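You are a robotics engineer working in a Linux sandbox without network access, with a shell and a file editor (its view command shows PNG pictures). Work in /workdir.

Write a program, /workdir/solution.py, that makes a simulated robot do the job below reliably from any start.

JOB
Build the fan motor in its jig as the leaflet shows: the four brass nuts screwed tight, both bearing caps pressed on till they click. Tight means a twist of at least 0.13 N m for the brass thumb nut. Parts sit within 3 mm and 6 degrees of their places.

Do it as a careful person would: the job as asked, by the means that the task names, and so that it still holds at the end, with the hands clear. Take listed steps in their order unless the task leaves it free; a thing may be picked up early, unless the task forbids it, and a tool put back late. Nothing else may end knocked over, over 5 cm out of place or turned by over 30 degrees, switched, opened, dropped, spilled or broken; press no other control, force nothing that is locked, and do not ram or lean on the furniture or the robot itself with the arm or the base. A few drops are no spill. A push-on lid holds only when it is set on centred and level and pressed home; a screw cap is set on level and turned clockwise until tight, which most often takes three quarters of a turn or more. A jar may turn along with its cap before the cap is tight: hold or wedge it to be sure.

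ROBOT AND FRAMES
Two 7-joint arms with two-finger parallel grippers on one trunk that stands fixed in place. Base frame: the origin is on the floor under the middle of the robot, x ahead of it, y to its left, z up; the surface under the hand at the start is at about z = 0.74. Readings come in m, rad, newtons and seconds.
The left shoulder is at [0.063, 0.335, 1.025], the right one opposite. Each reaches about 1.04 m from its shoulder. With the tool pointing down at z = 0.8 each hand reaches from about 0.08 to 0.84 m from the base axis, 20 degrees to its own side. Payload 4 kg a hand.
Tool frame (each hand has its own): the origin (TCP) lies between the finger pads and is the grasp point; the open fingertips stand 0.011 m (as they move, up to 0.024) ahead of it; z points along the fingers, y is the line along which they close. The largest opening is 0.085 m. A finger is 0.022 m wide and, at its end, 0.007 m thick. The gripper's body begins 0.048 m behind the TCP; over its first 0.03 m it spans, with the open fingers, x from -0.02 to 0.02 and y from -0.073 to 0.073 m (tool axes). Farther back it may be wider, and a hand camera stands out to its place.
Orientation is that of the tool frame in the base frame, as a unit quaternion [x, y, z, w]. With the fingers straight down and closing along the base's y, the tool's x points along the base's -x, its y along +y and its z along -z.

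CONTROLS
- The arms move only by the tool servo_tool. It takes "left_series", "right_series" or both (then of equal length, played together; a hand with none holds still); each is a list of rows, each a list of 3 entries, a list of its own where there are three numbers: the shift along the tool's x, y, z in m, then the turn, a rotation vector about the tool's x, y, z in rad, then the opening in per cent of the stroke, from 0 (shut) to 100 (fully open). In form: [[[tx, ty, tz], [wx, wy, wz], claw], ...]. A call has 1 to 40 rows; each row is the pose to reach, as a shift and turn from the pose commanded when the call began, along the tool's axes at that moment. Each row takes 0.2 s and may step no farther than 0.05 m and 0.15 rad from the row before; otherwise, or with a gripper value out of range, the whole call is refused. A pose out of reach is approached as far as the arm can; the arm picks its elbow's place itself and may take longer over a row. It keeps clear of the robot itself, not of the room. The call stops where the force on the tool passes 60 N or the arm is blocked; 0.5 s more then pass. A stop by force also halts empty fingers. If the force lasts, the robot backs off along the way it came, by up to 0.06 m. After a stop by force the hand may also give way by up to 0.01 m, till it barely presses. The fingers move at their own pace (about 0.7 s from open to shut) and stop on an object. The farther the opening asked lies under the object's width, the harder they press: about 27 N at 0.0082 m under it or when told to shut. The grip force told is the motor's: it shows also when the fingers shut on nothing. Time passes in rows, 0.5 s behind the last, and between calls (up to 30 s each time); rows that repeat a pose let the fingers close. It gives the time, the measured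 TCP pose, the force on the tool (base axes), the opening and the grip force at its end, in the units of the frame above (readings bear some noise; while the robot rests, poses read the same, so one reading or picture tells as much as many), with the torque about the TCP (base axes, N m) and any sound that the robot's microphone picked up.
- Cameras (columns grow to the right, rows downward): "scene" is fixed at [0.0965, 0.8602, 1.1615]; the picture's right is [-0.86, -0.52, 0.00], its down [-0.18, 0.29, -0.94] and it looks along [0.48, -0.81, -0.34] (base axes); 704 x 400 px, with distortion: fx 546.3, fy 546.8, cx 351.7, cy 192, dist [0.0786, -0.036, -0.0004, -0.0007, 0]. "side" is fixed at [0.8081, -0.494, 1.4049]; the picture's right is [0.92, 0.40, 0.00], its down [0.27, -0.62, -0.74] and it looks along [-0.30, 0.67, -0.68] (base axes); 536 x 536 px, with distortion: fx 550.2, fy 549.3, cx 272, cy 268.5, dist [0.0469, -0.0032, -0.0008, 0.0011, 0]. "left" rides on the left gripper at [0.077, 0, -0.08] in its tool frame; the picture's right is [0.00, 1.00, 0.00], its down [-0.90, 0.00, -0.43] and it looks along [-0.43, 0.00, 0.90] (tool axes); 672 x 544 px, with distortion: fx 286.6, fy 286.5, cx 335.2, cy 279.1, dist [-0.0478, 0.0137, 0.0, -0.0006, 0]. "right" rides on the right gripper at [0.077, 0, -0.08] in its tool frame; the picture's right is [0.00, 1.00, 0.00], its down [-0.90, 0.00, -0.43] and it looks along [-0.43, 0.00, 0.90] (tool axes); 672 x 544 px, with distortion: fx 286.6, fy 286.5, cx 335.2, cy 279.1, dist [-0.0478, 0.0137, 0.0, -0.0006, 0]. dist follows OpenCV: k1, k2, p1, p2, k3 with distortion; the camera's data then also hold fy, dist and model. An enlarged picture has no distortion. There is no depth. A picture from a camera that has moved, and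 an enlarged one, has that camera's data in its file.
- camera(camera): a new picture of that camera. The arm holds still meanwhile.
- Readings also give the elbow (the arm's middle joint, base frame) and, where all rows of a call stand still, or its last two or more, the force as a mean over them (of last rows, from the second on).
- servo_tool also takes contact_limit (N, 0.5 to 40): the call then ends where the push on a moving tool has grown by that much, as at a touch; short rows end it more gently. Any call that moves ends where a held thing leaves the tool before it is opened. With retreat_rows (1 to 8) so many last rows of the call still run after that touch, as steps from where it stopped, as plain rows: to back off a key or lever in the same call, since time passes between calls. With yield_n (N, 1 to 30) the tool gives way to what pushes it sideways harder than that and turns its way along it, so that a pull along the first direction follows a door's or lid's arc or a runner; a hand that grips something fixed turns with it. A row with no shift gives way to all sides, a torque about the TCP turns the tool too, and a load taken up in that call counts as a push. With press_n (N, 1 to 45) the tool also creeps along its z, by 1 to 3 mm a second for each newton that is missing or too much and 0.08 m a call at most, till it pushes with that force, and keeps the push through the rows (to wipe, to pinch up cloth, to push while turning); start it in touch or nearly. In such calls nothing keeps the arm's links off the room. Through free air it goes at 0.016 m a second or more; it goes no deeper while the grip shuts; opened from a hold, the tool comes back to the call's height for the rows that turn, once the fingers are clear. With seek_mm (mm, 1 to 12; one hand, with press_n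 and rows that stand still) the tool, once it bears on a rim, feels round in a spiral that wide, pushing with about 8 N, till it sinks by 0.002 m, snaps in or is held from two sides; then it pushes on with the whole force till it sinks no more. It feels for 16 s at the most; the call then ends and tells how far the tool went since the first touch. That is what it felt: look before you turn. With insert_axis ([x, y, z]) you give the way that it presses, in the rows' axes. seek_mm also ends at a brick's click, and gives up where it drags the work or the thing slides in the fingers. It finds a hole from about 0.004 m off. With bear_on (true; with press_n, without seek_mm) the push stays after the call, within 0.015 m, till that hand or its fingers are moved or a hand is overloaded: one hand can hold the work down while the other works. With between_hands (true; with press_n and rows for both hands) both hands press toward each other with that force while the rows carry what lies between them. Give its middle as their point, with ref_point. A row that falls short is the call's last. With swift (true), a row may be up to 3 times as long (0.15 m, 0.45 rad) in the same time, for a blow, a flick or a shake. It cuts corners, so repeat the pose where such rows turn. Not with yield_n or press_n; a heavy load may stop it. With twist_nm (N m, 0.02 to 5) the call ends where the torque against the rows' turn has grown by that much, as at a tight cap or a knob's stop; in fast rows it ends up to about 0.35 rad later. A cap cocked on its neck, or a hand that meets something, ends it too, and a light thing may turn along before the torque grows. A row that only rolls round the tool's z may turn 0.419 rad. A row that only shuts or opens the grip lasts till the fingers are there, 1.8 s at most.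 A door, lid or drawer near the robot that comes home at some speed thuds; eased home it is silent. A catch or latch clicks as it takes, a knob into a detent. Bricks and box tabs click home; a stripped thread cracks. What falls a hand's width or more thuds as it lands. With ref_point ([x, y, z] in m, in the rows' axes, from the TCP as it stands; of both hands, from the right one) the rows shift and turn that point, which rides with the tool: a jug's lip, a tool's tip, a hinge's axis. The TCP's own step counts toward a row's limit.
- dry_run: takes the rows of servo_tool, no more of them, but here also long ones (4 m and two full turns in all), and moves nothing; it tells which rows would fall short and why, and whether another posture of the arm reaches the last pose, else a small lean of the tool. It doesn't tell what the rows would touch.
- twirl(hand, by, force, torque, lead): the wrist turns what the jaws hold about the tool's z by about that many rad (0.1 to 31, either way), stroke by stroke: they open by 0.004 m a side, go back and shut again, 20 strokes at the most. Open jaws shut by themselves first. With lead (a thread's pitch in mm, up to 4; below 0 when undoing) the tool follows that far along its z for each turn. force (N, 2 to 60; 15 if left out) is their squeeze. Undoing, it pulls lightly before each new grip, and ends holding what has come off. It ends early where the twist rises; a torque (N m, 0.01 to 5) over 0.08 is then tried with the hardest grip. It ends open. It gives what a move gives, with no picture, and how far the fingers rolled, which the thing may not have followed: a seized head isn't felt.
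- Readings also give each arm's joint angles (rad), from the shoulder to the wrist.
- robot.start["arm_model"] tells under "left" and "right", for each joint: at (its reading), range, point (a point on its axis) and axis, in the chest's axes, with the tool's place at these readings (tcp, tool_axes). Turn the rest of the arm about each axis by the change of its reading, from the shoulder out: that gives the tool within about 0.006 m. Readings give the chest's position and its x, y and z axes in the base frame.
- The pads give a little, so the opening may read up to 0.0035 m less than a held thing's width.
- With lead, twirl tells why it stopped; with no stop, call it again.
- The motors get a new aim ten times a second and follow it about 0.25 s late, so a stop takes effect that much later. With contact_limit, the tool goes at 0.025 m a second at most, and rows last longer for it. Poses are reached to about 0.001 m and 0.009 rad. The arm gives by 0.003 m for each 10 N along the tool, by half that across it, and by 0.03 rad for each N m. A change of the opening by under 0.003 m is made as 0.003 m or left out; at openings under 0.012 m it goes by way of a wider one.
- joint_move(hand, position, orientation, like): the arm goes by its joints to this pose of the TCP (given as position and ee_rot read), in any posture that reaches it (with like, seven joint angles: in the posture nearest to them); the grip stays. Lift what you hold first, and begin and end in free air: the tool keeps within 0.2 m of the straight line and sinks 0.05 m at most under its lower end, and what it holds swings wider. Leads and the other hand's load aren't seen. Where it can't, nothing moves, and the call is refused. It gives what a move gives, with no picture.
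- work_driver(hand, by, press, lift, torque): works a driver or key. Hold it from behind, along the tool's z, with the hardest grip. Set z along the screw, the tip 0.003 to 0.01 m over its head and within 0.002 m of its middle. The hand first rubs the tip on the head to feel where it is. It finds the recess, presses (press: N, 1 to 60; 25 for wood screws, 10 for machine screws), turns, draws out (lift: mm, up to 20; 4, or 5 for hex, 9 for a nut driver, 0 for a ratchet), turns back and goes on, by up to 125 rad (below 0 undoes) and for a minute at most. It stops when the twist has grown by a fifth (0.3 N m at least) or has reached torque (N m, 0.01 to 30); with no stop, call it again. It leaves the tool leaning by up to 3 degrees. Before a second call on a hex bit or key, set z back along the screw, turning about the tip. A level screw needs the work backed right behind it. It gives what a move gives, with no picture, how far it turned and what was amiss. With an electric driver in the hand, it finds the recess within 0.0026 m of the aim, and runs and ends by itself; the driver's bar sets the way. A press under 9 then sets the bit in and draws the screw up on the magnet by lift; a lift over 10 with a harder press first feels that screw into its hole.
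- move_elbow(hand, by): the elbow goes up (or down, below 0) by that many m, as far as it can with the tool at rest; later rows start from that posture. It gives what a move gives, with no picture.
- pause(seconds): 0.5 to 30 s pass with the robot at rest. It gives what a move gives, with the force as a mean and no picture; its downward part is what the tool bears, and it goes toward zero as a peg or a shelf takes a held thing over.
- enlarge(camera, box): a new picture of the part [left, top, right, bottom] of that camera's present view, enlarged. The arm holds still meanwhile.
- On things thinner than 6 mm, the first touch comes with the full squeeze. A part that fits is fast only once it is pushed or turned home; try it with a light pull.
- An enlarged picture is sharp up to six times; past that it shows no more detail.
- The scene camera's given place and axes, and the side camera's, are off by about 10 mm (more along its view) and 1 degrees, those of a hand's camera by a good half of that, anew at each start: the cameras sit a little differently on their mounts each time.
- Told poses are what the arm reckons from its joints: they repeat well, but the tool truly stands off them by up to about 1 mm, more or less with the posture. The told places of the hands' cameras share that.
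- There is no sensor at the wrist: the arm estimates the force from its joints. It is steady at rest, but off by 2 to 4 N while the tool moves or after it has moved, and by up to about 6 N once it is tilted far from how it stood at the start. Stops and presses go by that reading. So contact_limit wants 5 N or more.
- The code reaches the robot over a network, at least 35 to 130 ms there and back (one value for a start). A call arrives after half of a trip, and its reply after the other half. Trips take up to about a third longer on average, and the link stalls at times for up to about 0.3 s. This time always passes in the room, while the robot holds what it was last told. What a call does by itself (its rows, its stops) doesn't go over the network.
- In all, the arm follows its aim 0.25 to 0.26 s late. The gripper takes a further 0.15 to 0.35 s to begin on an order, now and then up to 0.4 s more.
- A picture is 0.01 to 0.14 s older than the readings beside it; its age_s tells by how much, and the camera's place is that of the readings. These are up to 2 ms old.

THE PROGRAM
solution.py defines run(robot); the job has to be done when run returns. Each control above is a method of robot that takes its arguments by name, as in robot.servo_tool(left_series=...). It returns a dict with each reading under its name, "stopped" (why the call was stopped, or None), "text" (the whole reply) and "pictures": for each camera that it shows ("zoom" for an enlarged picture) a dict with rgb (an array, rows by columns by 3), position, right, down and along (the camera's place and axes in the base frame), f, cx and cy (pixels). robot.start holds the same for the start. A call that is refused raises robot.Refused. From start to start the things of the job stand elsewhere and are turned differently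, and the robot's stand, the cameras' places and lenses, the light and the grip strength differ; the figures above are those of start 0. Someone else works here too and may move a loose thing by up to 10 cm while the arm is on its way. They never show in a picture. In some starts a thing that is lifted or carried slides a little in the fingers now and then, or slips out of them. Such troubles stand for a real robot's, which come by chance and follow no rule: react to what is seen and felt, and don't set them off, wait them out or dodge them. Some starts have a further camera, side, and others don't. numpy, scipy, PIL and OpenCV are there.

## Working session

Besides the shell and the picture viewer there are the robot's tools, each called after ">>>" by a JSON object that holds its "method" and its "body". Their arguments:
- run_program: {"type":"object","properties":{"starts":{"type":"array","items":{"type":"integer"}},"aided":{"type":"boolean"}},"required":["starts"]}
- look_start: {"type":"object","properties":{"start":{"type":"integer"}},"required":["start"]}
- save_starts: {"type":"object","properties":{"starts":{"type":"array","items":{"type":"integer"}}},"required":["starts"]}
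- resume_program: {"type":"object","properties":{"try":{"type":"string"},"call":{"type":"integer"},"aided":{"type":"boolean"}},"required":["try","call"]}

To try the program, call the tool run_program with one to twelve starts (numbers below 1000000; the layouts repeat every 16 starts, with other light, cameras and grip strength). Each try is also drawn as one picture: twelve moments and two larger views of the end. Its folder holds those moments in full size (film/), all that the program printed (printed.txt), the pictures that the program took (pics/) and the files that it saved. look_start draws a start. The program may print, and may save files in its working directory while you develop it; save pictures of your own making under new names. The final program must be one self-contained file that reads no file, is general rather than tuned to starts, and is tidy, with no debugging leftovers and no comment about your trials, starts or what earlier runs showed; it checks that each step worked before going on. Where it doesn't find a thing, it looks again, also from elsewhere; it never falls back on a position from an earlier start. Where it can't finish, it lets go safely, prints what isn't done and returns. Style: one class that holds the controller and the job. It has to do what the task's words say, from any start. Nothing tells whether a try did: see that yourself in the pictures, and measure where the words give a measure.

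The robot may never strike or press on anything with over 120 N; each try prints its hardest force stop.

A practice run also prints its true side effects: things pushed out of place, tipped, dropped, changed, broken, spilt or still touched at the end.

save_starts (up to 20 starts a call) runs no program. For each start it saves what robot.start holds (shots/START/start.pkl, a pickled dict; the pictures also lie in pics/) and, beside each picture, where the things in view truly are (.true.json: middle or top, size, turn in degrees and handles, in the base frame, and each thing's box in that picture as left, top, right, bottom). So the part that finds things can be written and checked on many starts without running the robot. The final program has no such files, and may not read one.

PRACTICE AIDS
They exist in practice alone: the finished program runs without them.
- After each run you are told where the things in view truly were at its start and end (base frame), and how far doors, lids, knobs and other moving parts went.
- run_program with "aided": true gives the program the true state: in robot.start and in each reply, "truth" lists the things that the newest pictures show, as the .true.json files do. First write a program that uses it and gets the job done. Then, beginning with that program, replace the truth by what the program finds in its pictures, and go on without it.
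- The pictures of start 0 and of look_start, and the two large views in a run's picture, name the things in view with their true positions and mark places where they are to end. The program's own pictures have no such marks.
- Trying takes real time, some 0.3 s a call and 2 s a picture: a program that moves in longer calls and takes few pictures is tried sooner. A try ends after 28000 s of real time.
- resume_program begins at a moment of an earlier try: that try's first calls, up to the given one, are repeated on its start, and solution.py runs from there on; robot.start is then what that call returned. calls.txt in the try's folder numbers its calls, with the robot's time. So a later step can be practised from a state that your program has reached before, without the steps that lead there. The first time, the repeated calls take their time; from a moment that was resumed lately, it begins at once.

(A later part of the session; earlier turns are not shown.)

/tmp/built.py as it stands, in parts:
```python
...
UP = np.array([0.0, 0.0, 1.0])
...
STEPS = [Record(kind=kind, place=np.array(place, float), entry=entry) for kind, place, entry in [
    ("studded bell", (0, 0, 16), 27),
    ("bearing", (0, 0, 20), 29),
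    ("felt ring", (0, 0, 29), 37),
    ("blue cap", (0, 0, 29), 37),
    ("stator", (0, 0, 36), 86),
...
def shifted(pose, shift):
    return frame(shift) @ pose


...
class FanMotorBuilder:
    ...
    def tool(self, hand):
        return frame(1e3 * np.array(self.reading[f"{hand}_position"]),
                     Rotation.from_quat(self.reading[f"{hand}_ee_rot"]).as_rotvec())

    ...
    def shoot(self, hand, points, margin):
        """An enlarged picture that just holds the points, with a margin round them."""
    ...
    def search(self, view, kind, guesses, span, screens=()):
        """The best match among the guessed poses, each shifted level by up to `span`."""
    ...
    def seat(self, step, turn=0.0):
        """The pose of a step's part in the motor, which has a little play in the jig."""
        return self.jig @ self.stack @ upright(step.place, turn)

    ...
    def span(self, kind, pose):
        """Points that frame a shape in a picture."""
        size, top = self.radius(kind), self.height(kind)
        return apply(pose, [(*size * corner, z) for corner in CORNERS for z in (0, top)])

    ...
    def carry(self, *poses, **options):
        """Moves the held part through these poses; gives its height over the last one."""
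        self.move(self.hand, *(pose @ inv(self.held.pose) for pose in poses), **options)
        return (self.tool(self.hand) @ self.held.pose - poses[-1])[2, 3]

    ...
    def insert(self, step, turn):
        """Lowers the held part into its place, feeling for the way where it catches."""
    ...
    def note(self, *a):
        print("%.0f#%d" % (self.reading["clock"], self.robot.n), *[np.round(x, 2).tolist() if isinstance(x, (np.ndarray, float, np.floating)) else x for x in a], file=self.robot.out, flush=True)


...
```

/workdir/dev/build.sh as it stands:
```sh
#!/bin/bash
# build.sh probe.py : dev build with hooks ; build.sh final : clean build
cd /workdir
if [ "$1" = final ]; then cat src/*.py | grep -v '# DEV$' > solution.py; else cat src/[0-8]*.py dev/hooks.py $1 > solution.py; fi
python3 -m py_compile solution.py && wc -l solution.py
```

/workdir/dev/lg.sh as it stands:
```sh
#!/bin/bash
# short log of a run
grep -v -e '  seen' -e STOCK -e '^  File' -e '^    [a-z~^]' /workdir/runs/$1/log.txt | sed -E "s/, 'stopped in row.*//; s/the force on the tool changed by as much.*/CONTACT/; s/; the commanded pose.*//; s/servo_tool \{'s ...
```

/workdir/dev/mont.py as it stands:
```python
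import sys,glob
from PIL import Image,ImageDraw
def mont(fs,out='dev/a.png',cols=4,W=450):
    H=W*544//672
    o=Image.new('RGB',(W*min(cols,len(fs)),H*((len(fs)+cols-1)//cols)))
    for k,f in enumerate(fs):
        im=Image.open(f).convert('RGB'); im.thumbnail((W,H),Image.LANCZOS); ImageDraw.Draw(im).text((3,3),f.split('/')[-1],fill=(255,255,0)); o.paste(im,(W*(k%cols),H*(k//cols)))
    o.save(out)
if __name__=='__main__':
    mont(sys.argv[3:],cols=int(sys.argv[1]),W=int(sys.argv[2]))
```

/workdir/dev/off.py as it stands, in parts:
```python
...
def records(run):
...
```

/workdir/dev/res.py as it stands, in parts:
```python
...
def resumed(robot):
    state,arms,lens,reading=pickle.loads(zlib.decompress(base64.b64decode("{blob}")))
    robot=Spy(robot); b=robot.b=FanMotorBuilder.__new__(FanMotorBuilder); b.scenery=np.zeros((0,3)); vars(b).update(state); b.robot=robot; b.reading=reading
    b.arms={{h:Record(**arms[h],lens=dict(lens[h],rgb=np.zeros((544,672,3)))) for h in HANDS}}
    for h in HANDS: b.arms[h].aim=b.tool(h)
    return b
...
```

```bash
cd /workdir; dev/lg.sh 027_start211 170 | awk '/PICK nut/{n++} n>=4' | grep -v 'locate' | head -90
```

```text
861#394 PICK nut right 0.21 4.45 [776.46, -60.13, 739.88] 0.0 6.75
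   >#397 move_elbow {'right hand out of reach, approached as far as the arm can': 'row 1'}
873#403   gripped nut 17.2 36.9
874#405   gauge nut [0.4, -0.05, -0.0] [-0.0, 0.0, -0.0] 0.88
879#408   gauge nut [0.08, -0.09, 0.0] [0.0, 0.0, -0.0] 0.75
884#411   touch [-0.44, -0.34, 4.39] [0.5, -0.3, 1.7]
888#413   screw 0.0 -0.05 [0.55, 1.23, -0.25, 0.36, 0.24, 1.56, -0.05]
   >#447 twirl {'stopped': 'TORQUE', 'fingers rolled': 0.297, 'strokes': 2}
   >#449 twirl {'stopped': 'TORQUE', 'fingers rolled': 0.017, 'strokes': 2}
1034#452   inspect nut [-0.05, -0.04, 0.44] 0.0 0.81 [45.20, 0.72, 0.79]
1034#452 PICK nut right 0.28 5.76 [857.3, -221.25, 739.87] 0.0 35.2
1044#458   gripped nut 17.2 36.2
1045#460   gauge nut [-0.07, -0.08, -0.0] [-0.0, -0.0, 0.0] 0.83
   >#462  row 11 (right hand): the held thing left the tool
1049#462 TROUBLE the nut slipped out of the fingers
1088#488   fallen? nut [82.78, -86.0, 5.24] 0.0 0.87
1088#488   fallen? nut [82.78, -86.0, 5.24] 0.0 0.87
1088#488   fallen? nut [82.78, -85.99, 5.23] 0.0 0.87
1088#488   fallen? nut [82.78, -85.99, 5.23] 0.0 0.87
1088#488 FOUND nut [762.83, -55.8, 739.88] [0.0, 0.0, 1.0]
1088#488 PICK nut right 0.15 3.1 [762.83, -55.8, 739.88] 0.0 8.03
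1103#493   gripped nut 17.6 36.8
1104#495   gauge nut [-0.38, -0.09, -0.0] [0.0, 0.0, -0.0] 0.88
1108#498   gauge nut [0.11, 0.18, 0.0] [-0.0, 0.0, 0.0] 0.77
1113#501   touch [-0.01, -0.04, 8.46] [-0.7, -1.5, 0.1]
1120#503   felt round (0, 0) True
1122#504   touch [0.1, -0.23, -0.04] [-1.0, -0.2, 3.3]
1126#506   screw 0.06 -0.02 [0.45, 1.22, -0.11, 0.4, 0.11, 1.47, -0.02]
   >#540 twirl {'fingers rolled': 1.501, 'strokes': 2}
   >#542 twirl {'fingers rolled': 1.501, 'strokes': 2}
   >#544 twirl {'fingers rolled': 1.501, 'strokes': 2}
   >#546 twirl {'fingers rolled': 3.002, 'strokes': 3}
   >#548 twirl {'fingers rolled': 4.503, 'strokes': 3}
   >#550 twirl {'fingers rolled': 6.004, 'strokes': 4}
   >#552 twirl {'fingers rolled': 7.505, 'strokes': 4}
1384#554 TROUBLE the nut did not come tight
1426#581   fallen? nut [29.48, -29.82, 91.0] 0.0 0.76
1426#581   fallen? nut [29.48, -29.82, 91.0] 0.0 0.76
1458#583   inspect nut [0.0, 0.07, 0.62] 0.0 0.86 [46.91, 0.66, 1.51]
1458#583 PICK nut left 0.1 2.0 [708.92, 0.37, 826.72] 0.0 10.86
1464#588   gripped nut 17.6 36.3
1467#590   screw 0.06 -0.0 [0.47, 1.22, 0.02, 0.36, -0.02, 1.5, 0.0]
   >#624 twirl {'fingers rolled': 1.501, 'strokes': 2}
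   >#626 twirl {'fingers rolled': 1.501, 'strokes': 2}
   >#628 twirl {'fingers rolled': 1.501, 'strokes': 2}
   >#630 twirl {'fingers rolled': 3.002, 'strokes': 3}
   >#632 twirl {'fingers rolled': 4.503, 'strokes': 3}
   >#634 twirl {'fingers rolled': 6.004, 'strokes': 4}
   >#636 twirl {'fingers rolled': 7.505, 'strokes': 4}
1726#638 TROUBLE the nut did not come tight
1766#664   fallen? nut [28.93, -30.11, 90.98] 0.0 0.82
1766#664   fallen? nut [28.93, -30.11, 90.98] 0.0 0.82
1799#666   inspect nut [-0.05, -0.74, 1.56] 0.0 0.88 [47.27, 0.66, 1.38]
1799#666 PICK nut left 0.1 2.0 [709.38, -0.4, 827.66] 0.0 10.21
1804#671   gripped nut 17.6 36.9
1807#673   screw 0.06 0.08 [0.41, 1.23, -0.37, 0.38, 0.35, 1.5, -0.08]
   >#707 twirl {'fingers rolled': 1.501, 'strokes': 2}
   >#709 twirl {'fingers rolled': 1.501, 'strokes': 2}
   >#711 twirl {'fingers rolled': 1.501, 'strokes': 2}
   >#713 twirl {'fingers rolled': 3.002, 'strokes': 3}
   >#715 twirl {'fingers rolled': 4.503, 'strokes': 3}
   >#717 twirl {'fingers rolled': 6.004, 'strokes': 4}
   >#719 twirl {'stopped': 'the grip shut on nothing', 'fingers rolled': 2.793, 'strokes': 2}
2054#721 TROUBLE the nut did not come tight
2092#747   fallen? nut [29.6, -28.09, 90.98] 0.0 0.84
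2092#747   fallen? nut [29.52, -28.35, 91.0] 0.0 0.84
2127#750   inspect nut [-0.09, 0.01, 1.86] 0.0 0.82 [48.18, 0.64, 1.58]
2127#750 PICK nut left 0.1 2.0 [710.23, 1.19, 827.96] 0.0 10.88
2133#755   gripped nut 17.6 36.6
2136#757   screw 0.06 0.01 [0.46, 1.22, -0.06, 0.38, 0.06, 1.48, -0.01]
   >#791 twirl {'fingers rolled': 1.501, 'strokes': 2}
   >#793 twirl {'fingers rolled': 1.501, 'strokes': 2}
   >#795 twirl {'fingers rolled': 1.501, 'strokes': 2}
   >#797 twirl {'fingers rolled': 3.002, 'strokes': 3}
   >#799 twirl {'fingers rolled': 4.503, 'strokes': 3}
   >#801 twirl {'fingers rolled': 6.004, 'strokes': 4}
   >#803 twirl {'fingers rolled': 7.505, 'strokes': 4}
2395#805 TROUBLE the nut did not come tight
2434#831   fallen? nut [29.35, -28.26, 90.98] 0.01 0.83
2434#831   fallen? nut [29.35, -28.26, 90.98] 0.01 0.83
2467#833   inspect nut [-0.88, -0.02, 1.02] 0.0 0.89 [47.22, 0.66, 1.33]
2467#833 PICK nut left 0.1 2.0 [709.26, 2.01, 827.12] 0.0 10.56
2473#838   gripped nut 17.2 36.6
2475#840   screw 0.06 0.07 [0.41, 1.23, -0.36, 0.37, 0.34, 1.5, -0.07]
   >#874 twirl {'fingers rolled': 1.501, 'strokes': 2}
   >#876 twirl {'fingers rolled': 1.501, 'strokes': 2}
   >#878 twirl {'fingers rolled': 1.501, 'strokes': 2}
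   >#880 twirl {'fingers rolled': 3.002, 'strokes': 3}
   >#882 twirl {'fingers rolled': 4.503, 'strokes': 3}
   >#884 twirl {'fingers rolled': 6.004, 'strokes': 4}
```

View /workdir/runs/027_start211/film.png

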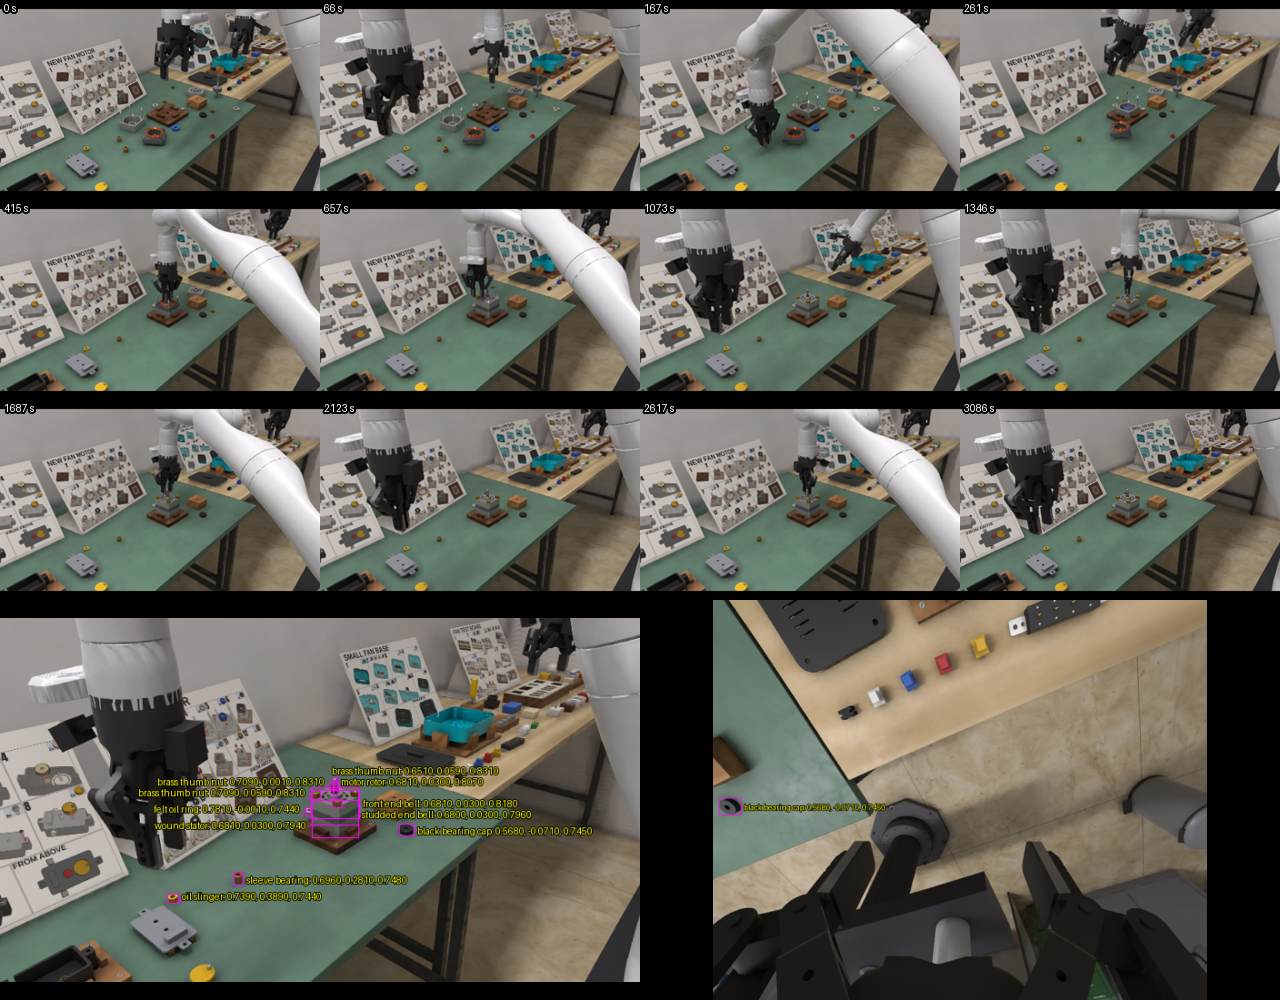

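```bash
cd /workdir; cat > dev/ins.py <<'E'
import sys,re,glob,collections
# touches per insertion, by kind
out=collections.defaultdict(list)
for run in sys.argv[2:]:
    cur=None
    for l in open(run+'/log.txt'):
        m=re.search(r'#(\d+) PICK ([a-z ]+) (left|right) ([-\d.]+)',l)
        if m: cur=[run[-7:].replace('tart',''),m[1],m[4],[]]; out[m[2]].append(cur)
        m=re.search(r'touch (\[.*?\])',l)
        if m and cur: cur[3].append(eval(m[1]))
for k,v in out.items():
    if sys.argv[1] not in (k,'all'): continue
    one=[c[3][0][2] for c in v if len(c[3])==1]
    print(k,len(v),'single:',len(one),min(one),max(one))
    for c in v:
        if len(c[3])>1: print('   ',c[:3],[t[2] for t in c[3]])
E
python3 dev/ins.py all runs/027_*; python3 dev/ins.py nut runs/022_* runs/016_*; python3 - <<'E'
import sys; sys.path.insert(0,'dev')
from off import *
R=records('runs/027_start211')
for r in R[498:508]:
    q=r['reply']
    if 'right_position' in q: print(r['n'],r['stack'][-4:],q['right_position'],q['right_ft_force'],q['right_torque'],q['right_grip_width'],(q['stopped'] or '')[:50],q.get('heard'))
E
```

```text
studded bell 12 single: 12 -0.37 0.64
bearing 24 single: 18 -0.31 0.75
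    ['203', '58', '0'] [7.94, -0.16]
    ['212', '460', '0.28'] [7.42, 0.12]
    ['214', '489', '0'] [8.35, 0.15]
    ['215', '58', '0'] [8.93, 0.42]
    ['215', '446', '0.21'] [7.68, -0.02]
felt ring 24 single: 23 -1.01 1.71
blue cap 14 single: 11 -1.08 1.93
    ['205', '128', '0'] [7.44, 2.24]
stator 14 single: 9 -0.15 0.42
    ['203', '115', '0'] [37.97, 0.07]
    ['212', '138', '0'] [37.2, 0.2]
    ['215', '117', '0'] [38.19, 0.29]
rotor 12 single: 12 -1.13 0.3
spacer 12 single: 12 -0.37 1.09
thrust ring 12 single: 12 0.11 0.83
front bell 12 single: 5 -0.35 0.39
    ['200', '228', '0'] [22.19, -0.0]
    ['203', '187', '0.05'] [28.31, 6.31, 6.31, 0.15]
    ['204', '222', '0'] [22.4, 0.1]
    ['205', '219', '0'] [22.49, 0.39]
    ['207', '196', '0'] [22.22, 0.12]
    ['214', '240', '0.36'] [22.28, 0.39]
    ['215', '190', '0'] [22.25, 22.05, 0.05]
nut 56 single: 29 3.61 5.76
    ['200', '249', '0'] [9.11, 5.01]
    ['200', '307', '0'] [9.02, 4.42]
    ['200', '427', '0'] [9.09, 4.29]
    ['203', '216', '0'] [9.09, 4.69]
    ['203', '317', '0'] [9.58, 4.48]
    ['203', '377', '0.05'] [10.64, 4.34]
    ['203', '442', '0'] [9.17, 4.87]
    ['205', '294', '0'] [9.81, 5.11]
    ['206', '370', '0.21'] [8.27, 3.17]
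    ['207', '328', '0'] [10.69, 5.4]
    ['207', '389', '0'] [11.04, 5.82]
    ['211', '488', '0.15'] [8.46, -0.04]
    ['212', '341', '0.05'] [11.09, 4.59]
    ['212', '399', '0.15'] [12.08, 4.88]
    ['214', '260', '0'] [9.49, 4.19]
    ['214', '318', '0'] [9.59, 4.99]
    ['215', '268', '0'] [9.46, 4.56]
    ['215', '328', '0'] [9.24, 4.25]
    ['215', '388', '0'] [9.0, 5.2]
black cap 11 single: 10 0.88 2.19
    ['206', '472', '0'] [6.71, 0.71]
slinger 11 single: 8 -1.04 0.45
    ['202', '491', '0'] [18.8, -1.1]
    ['203', '559', '0'] [19.57, -0.53]
    ['215', '506', '0'] [19.66, 0.36]
nut 73 single: 42 4.5 6.07
    ['s17', '392', '0.05'] [9.81, 9.81, 4.81]
    ['s22', '486', '0.1'] [9.09, 4.49]
    ['s27', '293', '0'] [9.14, 4.54]
    ['s29', '267', '0'] [9.88, 4.89]
    ['s29', '327', '0'] [9.01, 4.71]
    ['s29', '387', '0'] [9.28, 4.68]
    ['s29', '449', '0'] [9.58, 4.68]
    ['s35', '380', '0.36'] [10.08, 5.98]
    ['s40', '304', '0'] [9.0, 4.5]
    ['s17', '224', '0'] [8.83, 4.83]
    ['s18', '328', '0.21'] [9.1, 4.6]
    ['s20', '224', '0'] [9.07, 4.37]
    ['s21', '276', '0'] [12.22, 4.52]
    ['s21', '393', '0.05'] [10.09, 4.89]
    ['s22', '195', '0'] [10.69, 4.59]
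    ['s22', '387', '0.1'] [8.37, 5.07]
    ['s27', '334', '0'] [8.64, 4.34]
    ['s28', '306', '0'] [8.45, 4.35]
    ['s31', '224', '0'] [10.18, 4.88]
    ['s31', '338', '0'] [9.47, 4.57]
    ['s31', '400', '0'] [9.17, 4.67]
499 ['carry', 'move', 'play', 'command'] [0.7087, -0.0002, 0.8987] [-0.7, 0.5, -1.6] [-0.25, -0.18, 0.39] 0.0176  None
500 ['carry', 'move', 'play', 'command'] [0.7089, 0.0006, 0.8677] [0.0, -0.4, -1.6] [0.2, -0.07, -0.01] 0.0176  None
501 ['carry', 'move', 'play', 'command'] [0.7093, 0.0002, 0.8623] [-0.7, -1.5, 0.1] [0.15, -0.09, 0.18] 0.0176 stopped in row 6 (right hand): the force on the to None
502 ['carry', 'move', 'play', 'command'] [0.7095, -0.0, 0.8638] [0.3, -1.2, 0.2] [0.17, -0.14, 0.09] 0.0176  None
503 ['insert', 'feel_round', 'play', 'command'] [0.7091, 0.0001, 0.8578] [0.2, 0.0, -1.9] [-0.06, 0.02, 0.16] 0.0176  None
504 ['carry', 'move', 'play', 'command'] [0.7093, -0.0, 0.8538] [-1.0, -0.2, 3.3] [-0.23, -0.09, 0.03] 0.0176  None
505 ['fit', 'screw_nut', 'set_grip', 'command'] [0.7092, -0.0001, 0.8537] [0.1, 0.1, -0.3] [-0.14, -0.14, 0.03] 0.0248  None
506 ['screw_nut', 'move', 'play', 'command'] [0.7079, -0.0003, 0.8514] [1.8, -0.7, -0.9] [0.07, -0.05, 0.18] 0.0248  None
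507 ['screw_nut', 'roll', 'play', 'command'] [0.7081, -0.0009, 0.8547] [-0.8, 1.5, -1.0] [-0.28, -0.31, 0.11] 0.0248  None
508 ['fit', 'screw_nut', 'set_grip', 'command'] [0.7075, -0.0006, 0.8552] [-0.7, 1.4, -1.6] [-0.13, -0.29, 0.08] 0.0176  None
```

```bash
cd /workdir; cat dev/res.py; cat dev/plib.py | head -5; cat > dev/p8.py <<'E'
def tr(b,tag):
    r=b.robot.pause(seconds=0.5)
    b.note(tag,(b.tool(b.hand)@b.held.pose-b.seat(STEPS[b.done]))[:3,3] if b.held else None,r['right_ft_force'],[(t['name'][:6],np.round(1e3*np.array(t['centre']),1).tolist(),t['tilt'],t['yaw']) for t in r.get('truth',[]) if ('nut' in t['name'] and abs(t['centre'][1])<.015 and t['centre'][0]>.69) or 'studded' in t['name']])
def run(robot):
    b=resumed(robot); step=STEPS[b.done]; b.note(step)
    try:
        b.shoot(b.hand,b.span('nut',b.tool(b.hand)@b.held.pose),10)
        tr(b,'start'); p=b.arms[b.hand].aim@b.held.pose
        for z in (2,4,5,6,7,8,6,5,4,3,2):
            b.carry(shifted(p,z*UP),step=1,contact_limit=7); tr(b,z)
    except Exception: b.note(traceback.format_exc())
E
python3 dev/res.py 027_start211 504 dev/p8.py
```

```text
# res.py RUN N probe.py : build solution.py that resumes after call N with the builder's state
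from off import *
import base64,zlib,os
run='runs/'+sys.argv[1]; R=records(run); n=int(sys.argv[2]); r=R[min(n,len(R)-1)]
lens={h:{k:v for k,v in json.load(open(f'{run}/pics/000_{h}.json')).items()} for h in HANDS}
blob=base64.b64encode(zlib.compress(pickle.dumps((r['state'],r['arms'],lens,R[n-1]['reading'])))).decode()
open('/tmp/probe.py','w').write(f'''
import base64,zlib
def resumed(robot):
    state,arms,lens,reading=pickle.loads(zlib.decompress(base64.b64decode("{blob}")))
    robot=Spy(robot); b=robot.b=FanMotorBuilder.__new__(FanMotorBuilder); b.scenery=np.zeros((0,3)); vars(b).update(state); b.robot=robot; b.reading=reading
    b.arms={{h:Record(**arms[h],lens=dict(lens[h],rgb=np.zeros((544,672,3)))) for h in HANDS}}
    for h in HANDS: b.arms[h].aim=b.tool(h)
    return b
'''+open(sys.argv[3]).read())
os.system('dev/build.sh /tmp/probe.py')
NAMES={'bearing':'sleeve bearing','blue cap':'blue bearing','black cap':'black bearing','felt ring':'felt','studded bell':'studded','front bell':'front end'}
def tru(b,kind,near=None):
    r=b.robot.pause(seconds=0.5)
    return [(np.rint(1e3*np.array(t['centre'])).tolist(),t['tilt'],t['yaw']) for t in r.get('truth',[]) if NAMES.get(kind,kind) in t['name'] and (near is None or norm(1e3*np.array(t['centre'][:2])-near[:2])<70)]
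def lay(b,kind,spot):
1699 solution.py
```

>>> {"method": "resume_program", "body": {"try": "027_start211", "call": 504, "aided": true}}

```text
start 211: the program ran to its end; ended at 1122 s after 0 calls; force stops 0; side effects: mo nut0 is still touched; picture: runs/028_start211/film.png
truly, at the start (base frame, m): studded end bell middle [0.734, 0.184, 0.78], turned 13.0 degrees; front end bell middle [0.715, -0.23, 0.756], turned 21.0 degrees; sleeve bearing middle [0.696, 0.281, 0.748], turned -141.0 degrees; felt oil ring middle [0.781, -0.001, 0.744], turned -108.0 degrees; sleeve bearing middle [0.631, 0.306, 0.748], turned 40.0 degrees; felt oil ring middle [0.488, -0.213, 0.744], turned -29.0 degrees; wound stator middle [0.605, 0.192, 0.758], turned 125.0 degrees; motor rotor middle [0.618, -0.267, 0.799], turned 161.0 degrees; nylon spacer middle [0.662, -0.054, 0.745], turned -107.0 degrees; thrust ring middle [0.457, 0.037, 0.744], turned 83.0 degrees; oil slinger middle [0.739, 0.389, 0.744], turned 154.0 degrees; blue bearing cap middle [0.591, 0.087, 0.745], turned 102.0 degrees; black bearing cap middle [0.568, -0.071, 0.745], turned 110.0 degrees; brass thumb nut middle [0.857, -0.221, 0.745], turned 31.0 degrees; brass thumb nut middle [0.556, -0.128, 0.745], turned -54.0 degrees; brass thumb nut middle [0.776, -0.06, 0.745], turned -87.0 degrees
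truly, at the end (base frame, m): studded end bell middle [0.68, 0.03, 0.796], turned -2.0 degrees; front end bell middle [0.68, 0.03, 0.818], turned -2.0 degrees; sleeve bearing middle [0.696, 0.281, 0.748], turned -141.0 degrees; felt oil ring middle [0.781, -0.001, 0.744], turned -108.0 degrees; sleeve bearing middle [0.681, 0.03, 0.768], turned 28.0 degrees; felt oil ring middle [0.68, 0.03, 0.773], turned 24.0 degrees; wound stator middle [0.681, 0.03, 0.794], turned 178.0 degrees; motor rotor middle [0.681, 0.031, 0.807], turned -179.0 degrees; nylon spacer middle [0.68, 0.031, 0.809], turned -30.0 degrees; thrust ring middle [0.681, 0.03, 0.817], turned 90.0 degrees; oil slinger middle [0.739, 0.389, 0.744], turned 154.0 degrees; blue bearing cap middle [0.68, 0.03, 0.774], turned 124.0 degrees; black bearing cap middle [0.568, -0.071, 0.745], turned 110.0 degrees; brass thumb nut middle [0.709, 0.0, 0.831], turned 139.0 degrees; brass thumb nut middle [0.71, 0.058, 0.831], turned -18.0 degrees; brass thumb nut middle [0.652, 0.06, 0.831], turned -162.0 degrees
```

```bash
cd /workdir; cat runs/028_start211/log.txt | cut -c1-200; cat runs/027_start211/pics/000_right.json; ls runs/027_start211/pics | head
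```

```text
1122#0 namespace(kind='nut', place=array([ 29., -29.,  86.]), entry=96)
1122#0 Traceback (most recent call last):
  File "solution.py", line 1695, in run
    b.shoot(b.hand,b.span('nut',b.tool(b.hand)@b.held.pose),10)
                                               ^^^^^^^^^^^
AttributeError: 'NoneType' object has no attribute 'pose'

{"position": [0.4245, -0.2092, 1.0714], "right": [-0.0002, 1.0, 0.0015], "down": [0.9026, -0.0005, 0.4304], "along": [0.4304, 0.0015, -0.9026], "f": 286.6, "cx": 335.2, "cy": 279.1, "fy": 286.5, "dist": [-0.0478, 0.0137, 0.0, -0.0006, 0], "model": "radial", "age_s": 0.054}000_left.json
000_left.png
000_right.json
000_right.png
000_scene.json
000_scene.png
000_side.json
000_side.png
003_zoom.json
003_zoom.png
```

```bash
cd /workdir; sed -i 's/r=R\[min(n,len(R)-1)\]/r=R[min(n+int(os.environ.get("S",0)),len(R)-1)]/' dev/res.py; S=-1 python3 dev/res.py 027_start211 504 dev/p8.py
```

```text
1699 solution.py
```

>>> {"method": "resume_program", "body": {"try": "027_start211", "call": 504, "aided": true}}

```text
start 211: the program ran to its end; ended at 1145 s after 24 calls; force stops 0; side effects: mo nut0 is still touched; picture: runs/029_start211/film.png
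truly, at the start (base frame, m): studded end bell middle [0.734, 0.184, 0.78], turned 13.0 degrees; front end bell middle [0.715, -0.23, 0.756], turned 21.0 degrees; sleeve bearing middle [0.696, 0.281, 0.748], turned -141.0 degrees; felt oil ring middle [0.781, -0.001, 0.744], turned -108.0 degrees; sleeve bearing middle [0.631, 0.306, 0.748], turned 40.0 degrees; felt oil ring middle [0.488, -0.213, 0.744], turned -29.0 degrees; wound stator middle [0.605, 0.192, 0.758], turned 125.0 degrees; motor rotor middle [0.618, -0.267, 0.799], turned 161.0 degrees; nylon spacer middle [0.662, -0.054, 0.745], turned -107.0 degrees; thrust ring middle [0.457, 0.037, 0.744], turned 83.0 degrees; oil slinger middle [0.739, 0.389, 0.744], turned 154.0 degrees; blue bearing cap middle [0.591, 0.087, 0.745], turned 102.0 degrees; black bearing cap middle [0.568, -0.071, 0.745], turned 110.0 degrees; brass thumb nut middle [0.857, -0.221, 0.745], turned 31.0 degrees; brass thumb nut middle [0.556, -0.128, 0.745], turned -54.0 degrees; brass thumb nut middle [0.776, -0.06, 0.745], turned -87.0 degrees
truly, at the end (base frame, m): studded end bell middle [0.68, 0.03, 0.796], turned -2.0 degrees; front end bell middle [0.68, 0.03, 0.818], turned -2.0 degrees; sleeve bearing middle [0.696, 0.281, 0.748], turned -141.0 degrees; felt oil ring middle [0.781, -0.001, 0.744], turned -108.0 degrees; wound stator middle [0.681, 0.03, 0.794], turned 178.0 degrees; motor rotor middle [0.681, 0.031, 0.807], turned -179.0 degrees; oil slinger middle [0.739, 0.389, 0.744], turned 154.0 degrees; black bearing cap middle [0.568, -0.071, 0.745], turned 110.0 degrees; brass thumb nut middle [0.709, 0.0, 0.834], turned 139.0 degrees; brass thumb nut middle [0.71, 0.058, 0.831], turned -18.0 degrees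; brass thumb nut middle [0.652, 0.06, 0.831], turned -162.0 degrees; brass thumb nut middle [0.65, 0.002, 0.831], turned 151.0 degrees; rotor block middle [0.64, -0.13, 0.758], turned -90.0 degrees; lid screw middle [0.55, 0.53, 0.761], turned -90.0 degrees; lid screw middle [0.55, 0.57, 0.761], turned -90.0 degrees; screw block middle [0.55, 0.55, 0.75], turned -90.0 degrees
```

```bash
cd /workdir; cat runs/029_start211/log.txt | cut -c1-220
```

```text
1122#0 namespace(kind='nut', place=array([ 29., -29.,  86.]), entry=96)
1122#2 start [0.04, -0.25, -0.04] [-1.0, -0.2, 3.3] [('studde', [680.0, 30.0, 796.0], 0, -2.0), ('brass ', [709.0, 0.0, 831.0], 180, 139.0)]
1124#4 2 [0.04, -0.25, 0.06] [-0.6, 0.0, 2.4] [('studde', [680.0, 30.0, 796.0], 0, -2.0), ('brass ', [709.0, 0.0, 831.0], 180, 139.0)]
1126#6 4 [-0.35, -0.5, 1.86] [-0.4, 0.3, -0.8] [('studde', [680.0, 30.0, 796.0], 0, -2.0), ('brass ', [708.0, 0.0, 833.0], 180, 139.0)]
1129#8 5 [-0.15, 0.2, 5.86] [-1.0, 0.8, -0.8] [('studde', [680.0, 30.0, 796.0], 0, -2.0), ('brass ', [709.0, 0.0, 837.0], 180, 139.0)]
1130#10 6 [-0.15, 0.2, 5.66] [-0.9, 0.8, -0.9] [('studde', [680.0, 30.0, 796.0], 0, -2.0), ('brass ', [709.0, 0.0, 837.0], 180, 139.0)]
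1132#12 7 [-0.05, 0.0, 6.86] [-0.8, 1.0, -1.2] [('studde', [680.0, 30.0, 796.0], 0, -2.0), ('brass ', [709.0, 0.0, 838.0], 180, 139.0)]
1134#14 8 [-0.15, 0.0, 8.16] [-0.5, 0.7, -1.2] [('studde', [680.0, 30.0, 796.0], 0, -2.0), ('brass ', [708.0, 0.0, 839.0], 180, 139.0)]
1137#16 6 [-0.21, -0.29, 5.66] [-0.6, 0.4, -0.9] [('studde', [680.0, 30.0, 796.0], 0, -2.0), ('brass ', [709.0, 0.0, 837.0], 180, 139.0)]
1138#18 5 [-0.05, -0.2, 5.06] [-0.8, 0.4, -1.0] [('studde', [680.0, 30.0, 796.0], 0, -2.0), ('brass ', [709.0, 0.0, 836.0], 180, 139.0)]
1140#20 4 [-0.11, -0.19, 4.26] [-0.8, 0.6, -1.3] [('studde', [680.0, 30.0, 796.0], 0, -2.0), ('brass ', [709.0, 0.0, 835.0], 180, 139.0)]
1142#22 3 [-0.25, -0.1, 2.76] [-0.5, 0.1, -1.5] [('studde', [680.0, 30.0, 796.0], 0, -2.0), ('brass ', [709.0, 0.0, 834.0], 180, 139.0)]
1144#24 2 [-0.25, -0.2, 2.66] [-0.4, 0.1, -1.5] [('studde', [680.0, 30.0, 796.0], 0, -2.0), ('brass ', [709.0, 0.0, 834.0], 180, 139.0)]
```

```bash
cd /workdir; cat dev/pn.py; ls runs/027_start211/pics | grep -E '^(45|46|49)' | grep png | tr '\n' ' '; python3 dev/pn.py 027_start211 3 420 454 460 405 490 495 498
```

```text
# pn.py run cols W n... : pictures by call number
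from off import *
from mont import mont
R=records('runs/'+sys.argv[1]); mont([R[int(n)-1]['file'] for n in sys.argv[4:]],cols=int(sys.argv[2]),W=int(sys.argv[3]))
450_zoom.png 453_zoom.png Traceback (most recent call last):
  File "/workdir/dev/pn.py", line 4, in <module>
    R=records('runs/'+sys.argv[1]); mont([R[int(n)-1]['file'] for n in sys.argv[4:]],cols=int(sys.argv[2]),W=int(sys.argv[3]))
                                          ~~~~~~~~~~~^^^^^^^^
KeyError: 'file'
```

```bash
cd /workdir; ls runs/027_start211/pics | grep png | tr '\n' ' ' | sed 's/_zoom.png//g'; echo; grep -n "def records" -A14 dev/off.py; python3 - <<'E'
import sys; sys.path.insert(0,'dev')
from off import *
R=records('runs/027_start211')
print([(r['n'],r['stack'][-3]) for r in R[390:500] if r['name']=='enlarge' and r['stack'][-3] not in ('circle','scan')])
E
```

```text
000_left.png 000_right.png 000_scene.png 000_side.png 003 004 009 011 014 016 019 021 022 026 029 031 034 036 039 040 043 044 045 046 048 049 050 051 054 055 056 057 059 060 061 062 066 072 075 082 086 091 095 102 105 112 116 125 128 134 137 145 148 154 162 163 164 165 167 168 169 170 174 176 178 180 183 185 187 193 196 203 207 212 216 222 227 232 235 242 245 250 253 260 264 269 273 279 283 289 296 297 298 299 301 302 303 304 308 310 312 314 316 318 322 327 330 379 383 388 391 439 445 450 453 500 503 508 515 516 517 518 520 521 522 523 527 529 531 533 535 537 539 544 547 613 614 615 616 618 619 620 621 624 626 628 631 633 635 637 639 700 701 702 703 705 706 707 708 711 713 715 717 719 721 724 726 786 787 788 789 791 792 793 794 797 799 801 803 805 807 811 813 873 874 875 876 878 879 880 881 884 886 888 890 892 894 896 898 958 959 960 961 963 964 965 966 970 972 974 976 978 980 982 984 
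11:def records(run):
12-    out=[]; f=open(run+'/log.pkl','rb')
13-    while True:
14-        try: out.append(pickle.load(f))
15-        except Exception: break
16-    fs=iter(sorted(glob.glob(run+'/pics/*zoom.png'),key=lambda s:int(s.split('/')[-1].split('_')[0]))); last=None; big={}
17-    for r in out:
18-        if 'clock' in r['reply']: last=r['reply']
19-        r['reading']=last
20-        for k in ('scenery','mat'):
21-            if k in r.get('state',{}): big[k]=r['state'][k]
22-        if 'state' in r: r['state'].update(big)
23-        if r['name']=='enlarge': r['file']=next(fs,None)
24-    return out
25-def restore(b,r):
[(394, 'inspect'), (400, 'approach'), (405, 'lift'), (408, 'line_up'), (452, 'inspect'), (455, 'approach'), (460, 'lift'), (467, 'survey'), (468, 'survey'), (469, 'survey'), (470, 'survey'), (472, 'survey'), (473, 'survey'), (474, 'survey'), (475, 'survey'), (490, 'approach'), (495, 'lift'), (498, 'line_up')]
```

```bash
cd /workdir; python3 dev/pn.py 027_start211 3 480 400 405 408 490 495 498
```

```text
(no output)
```

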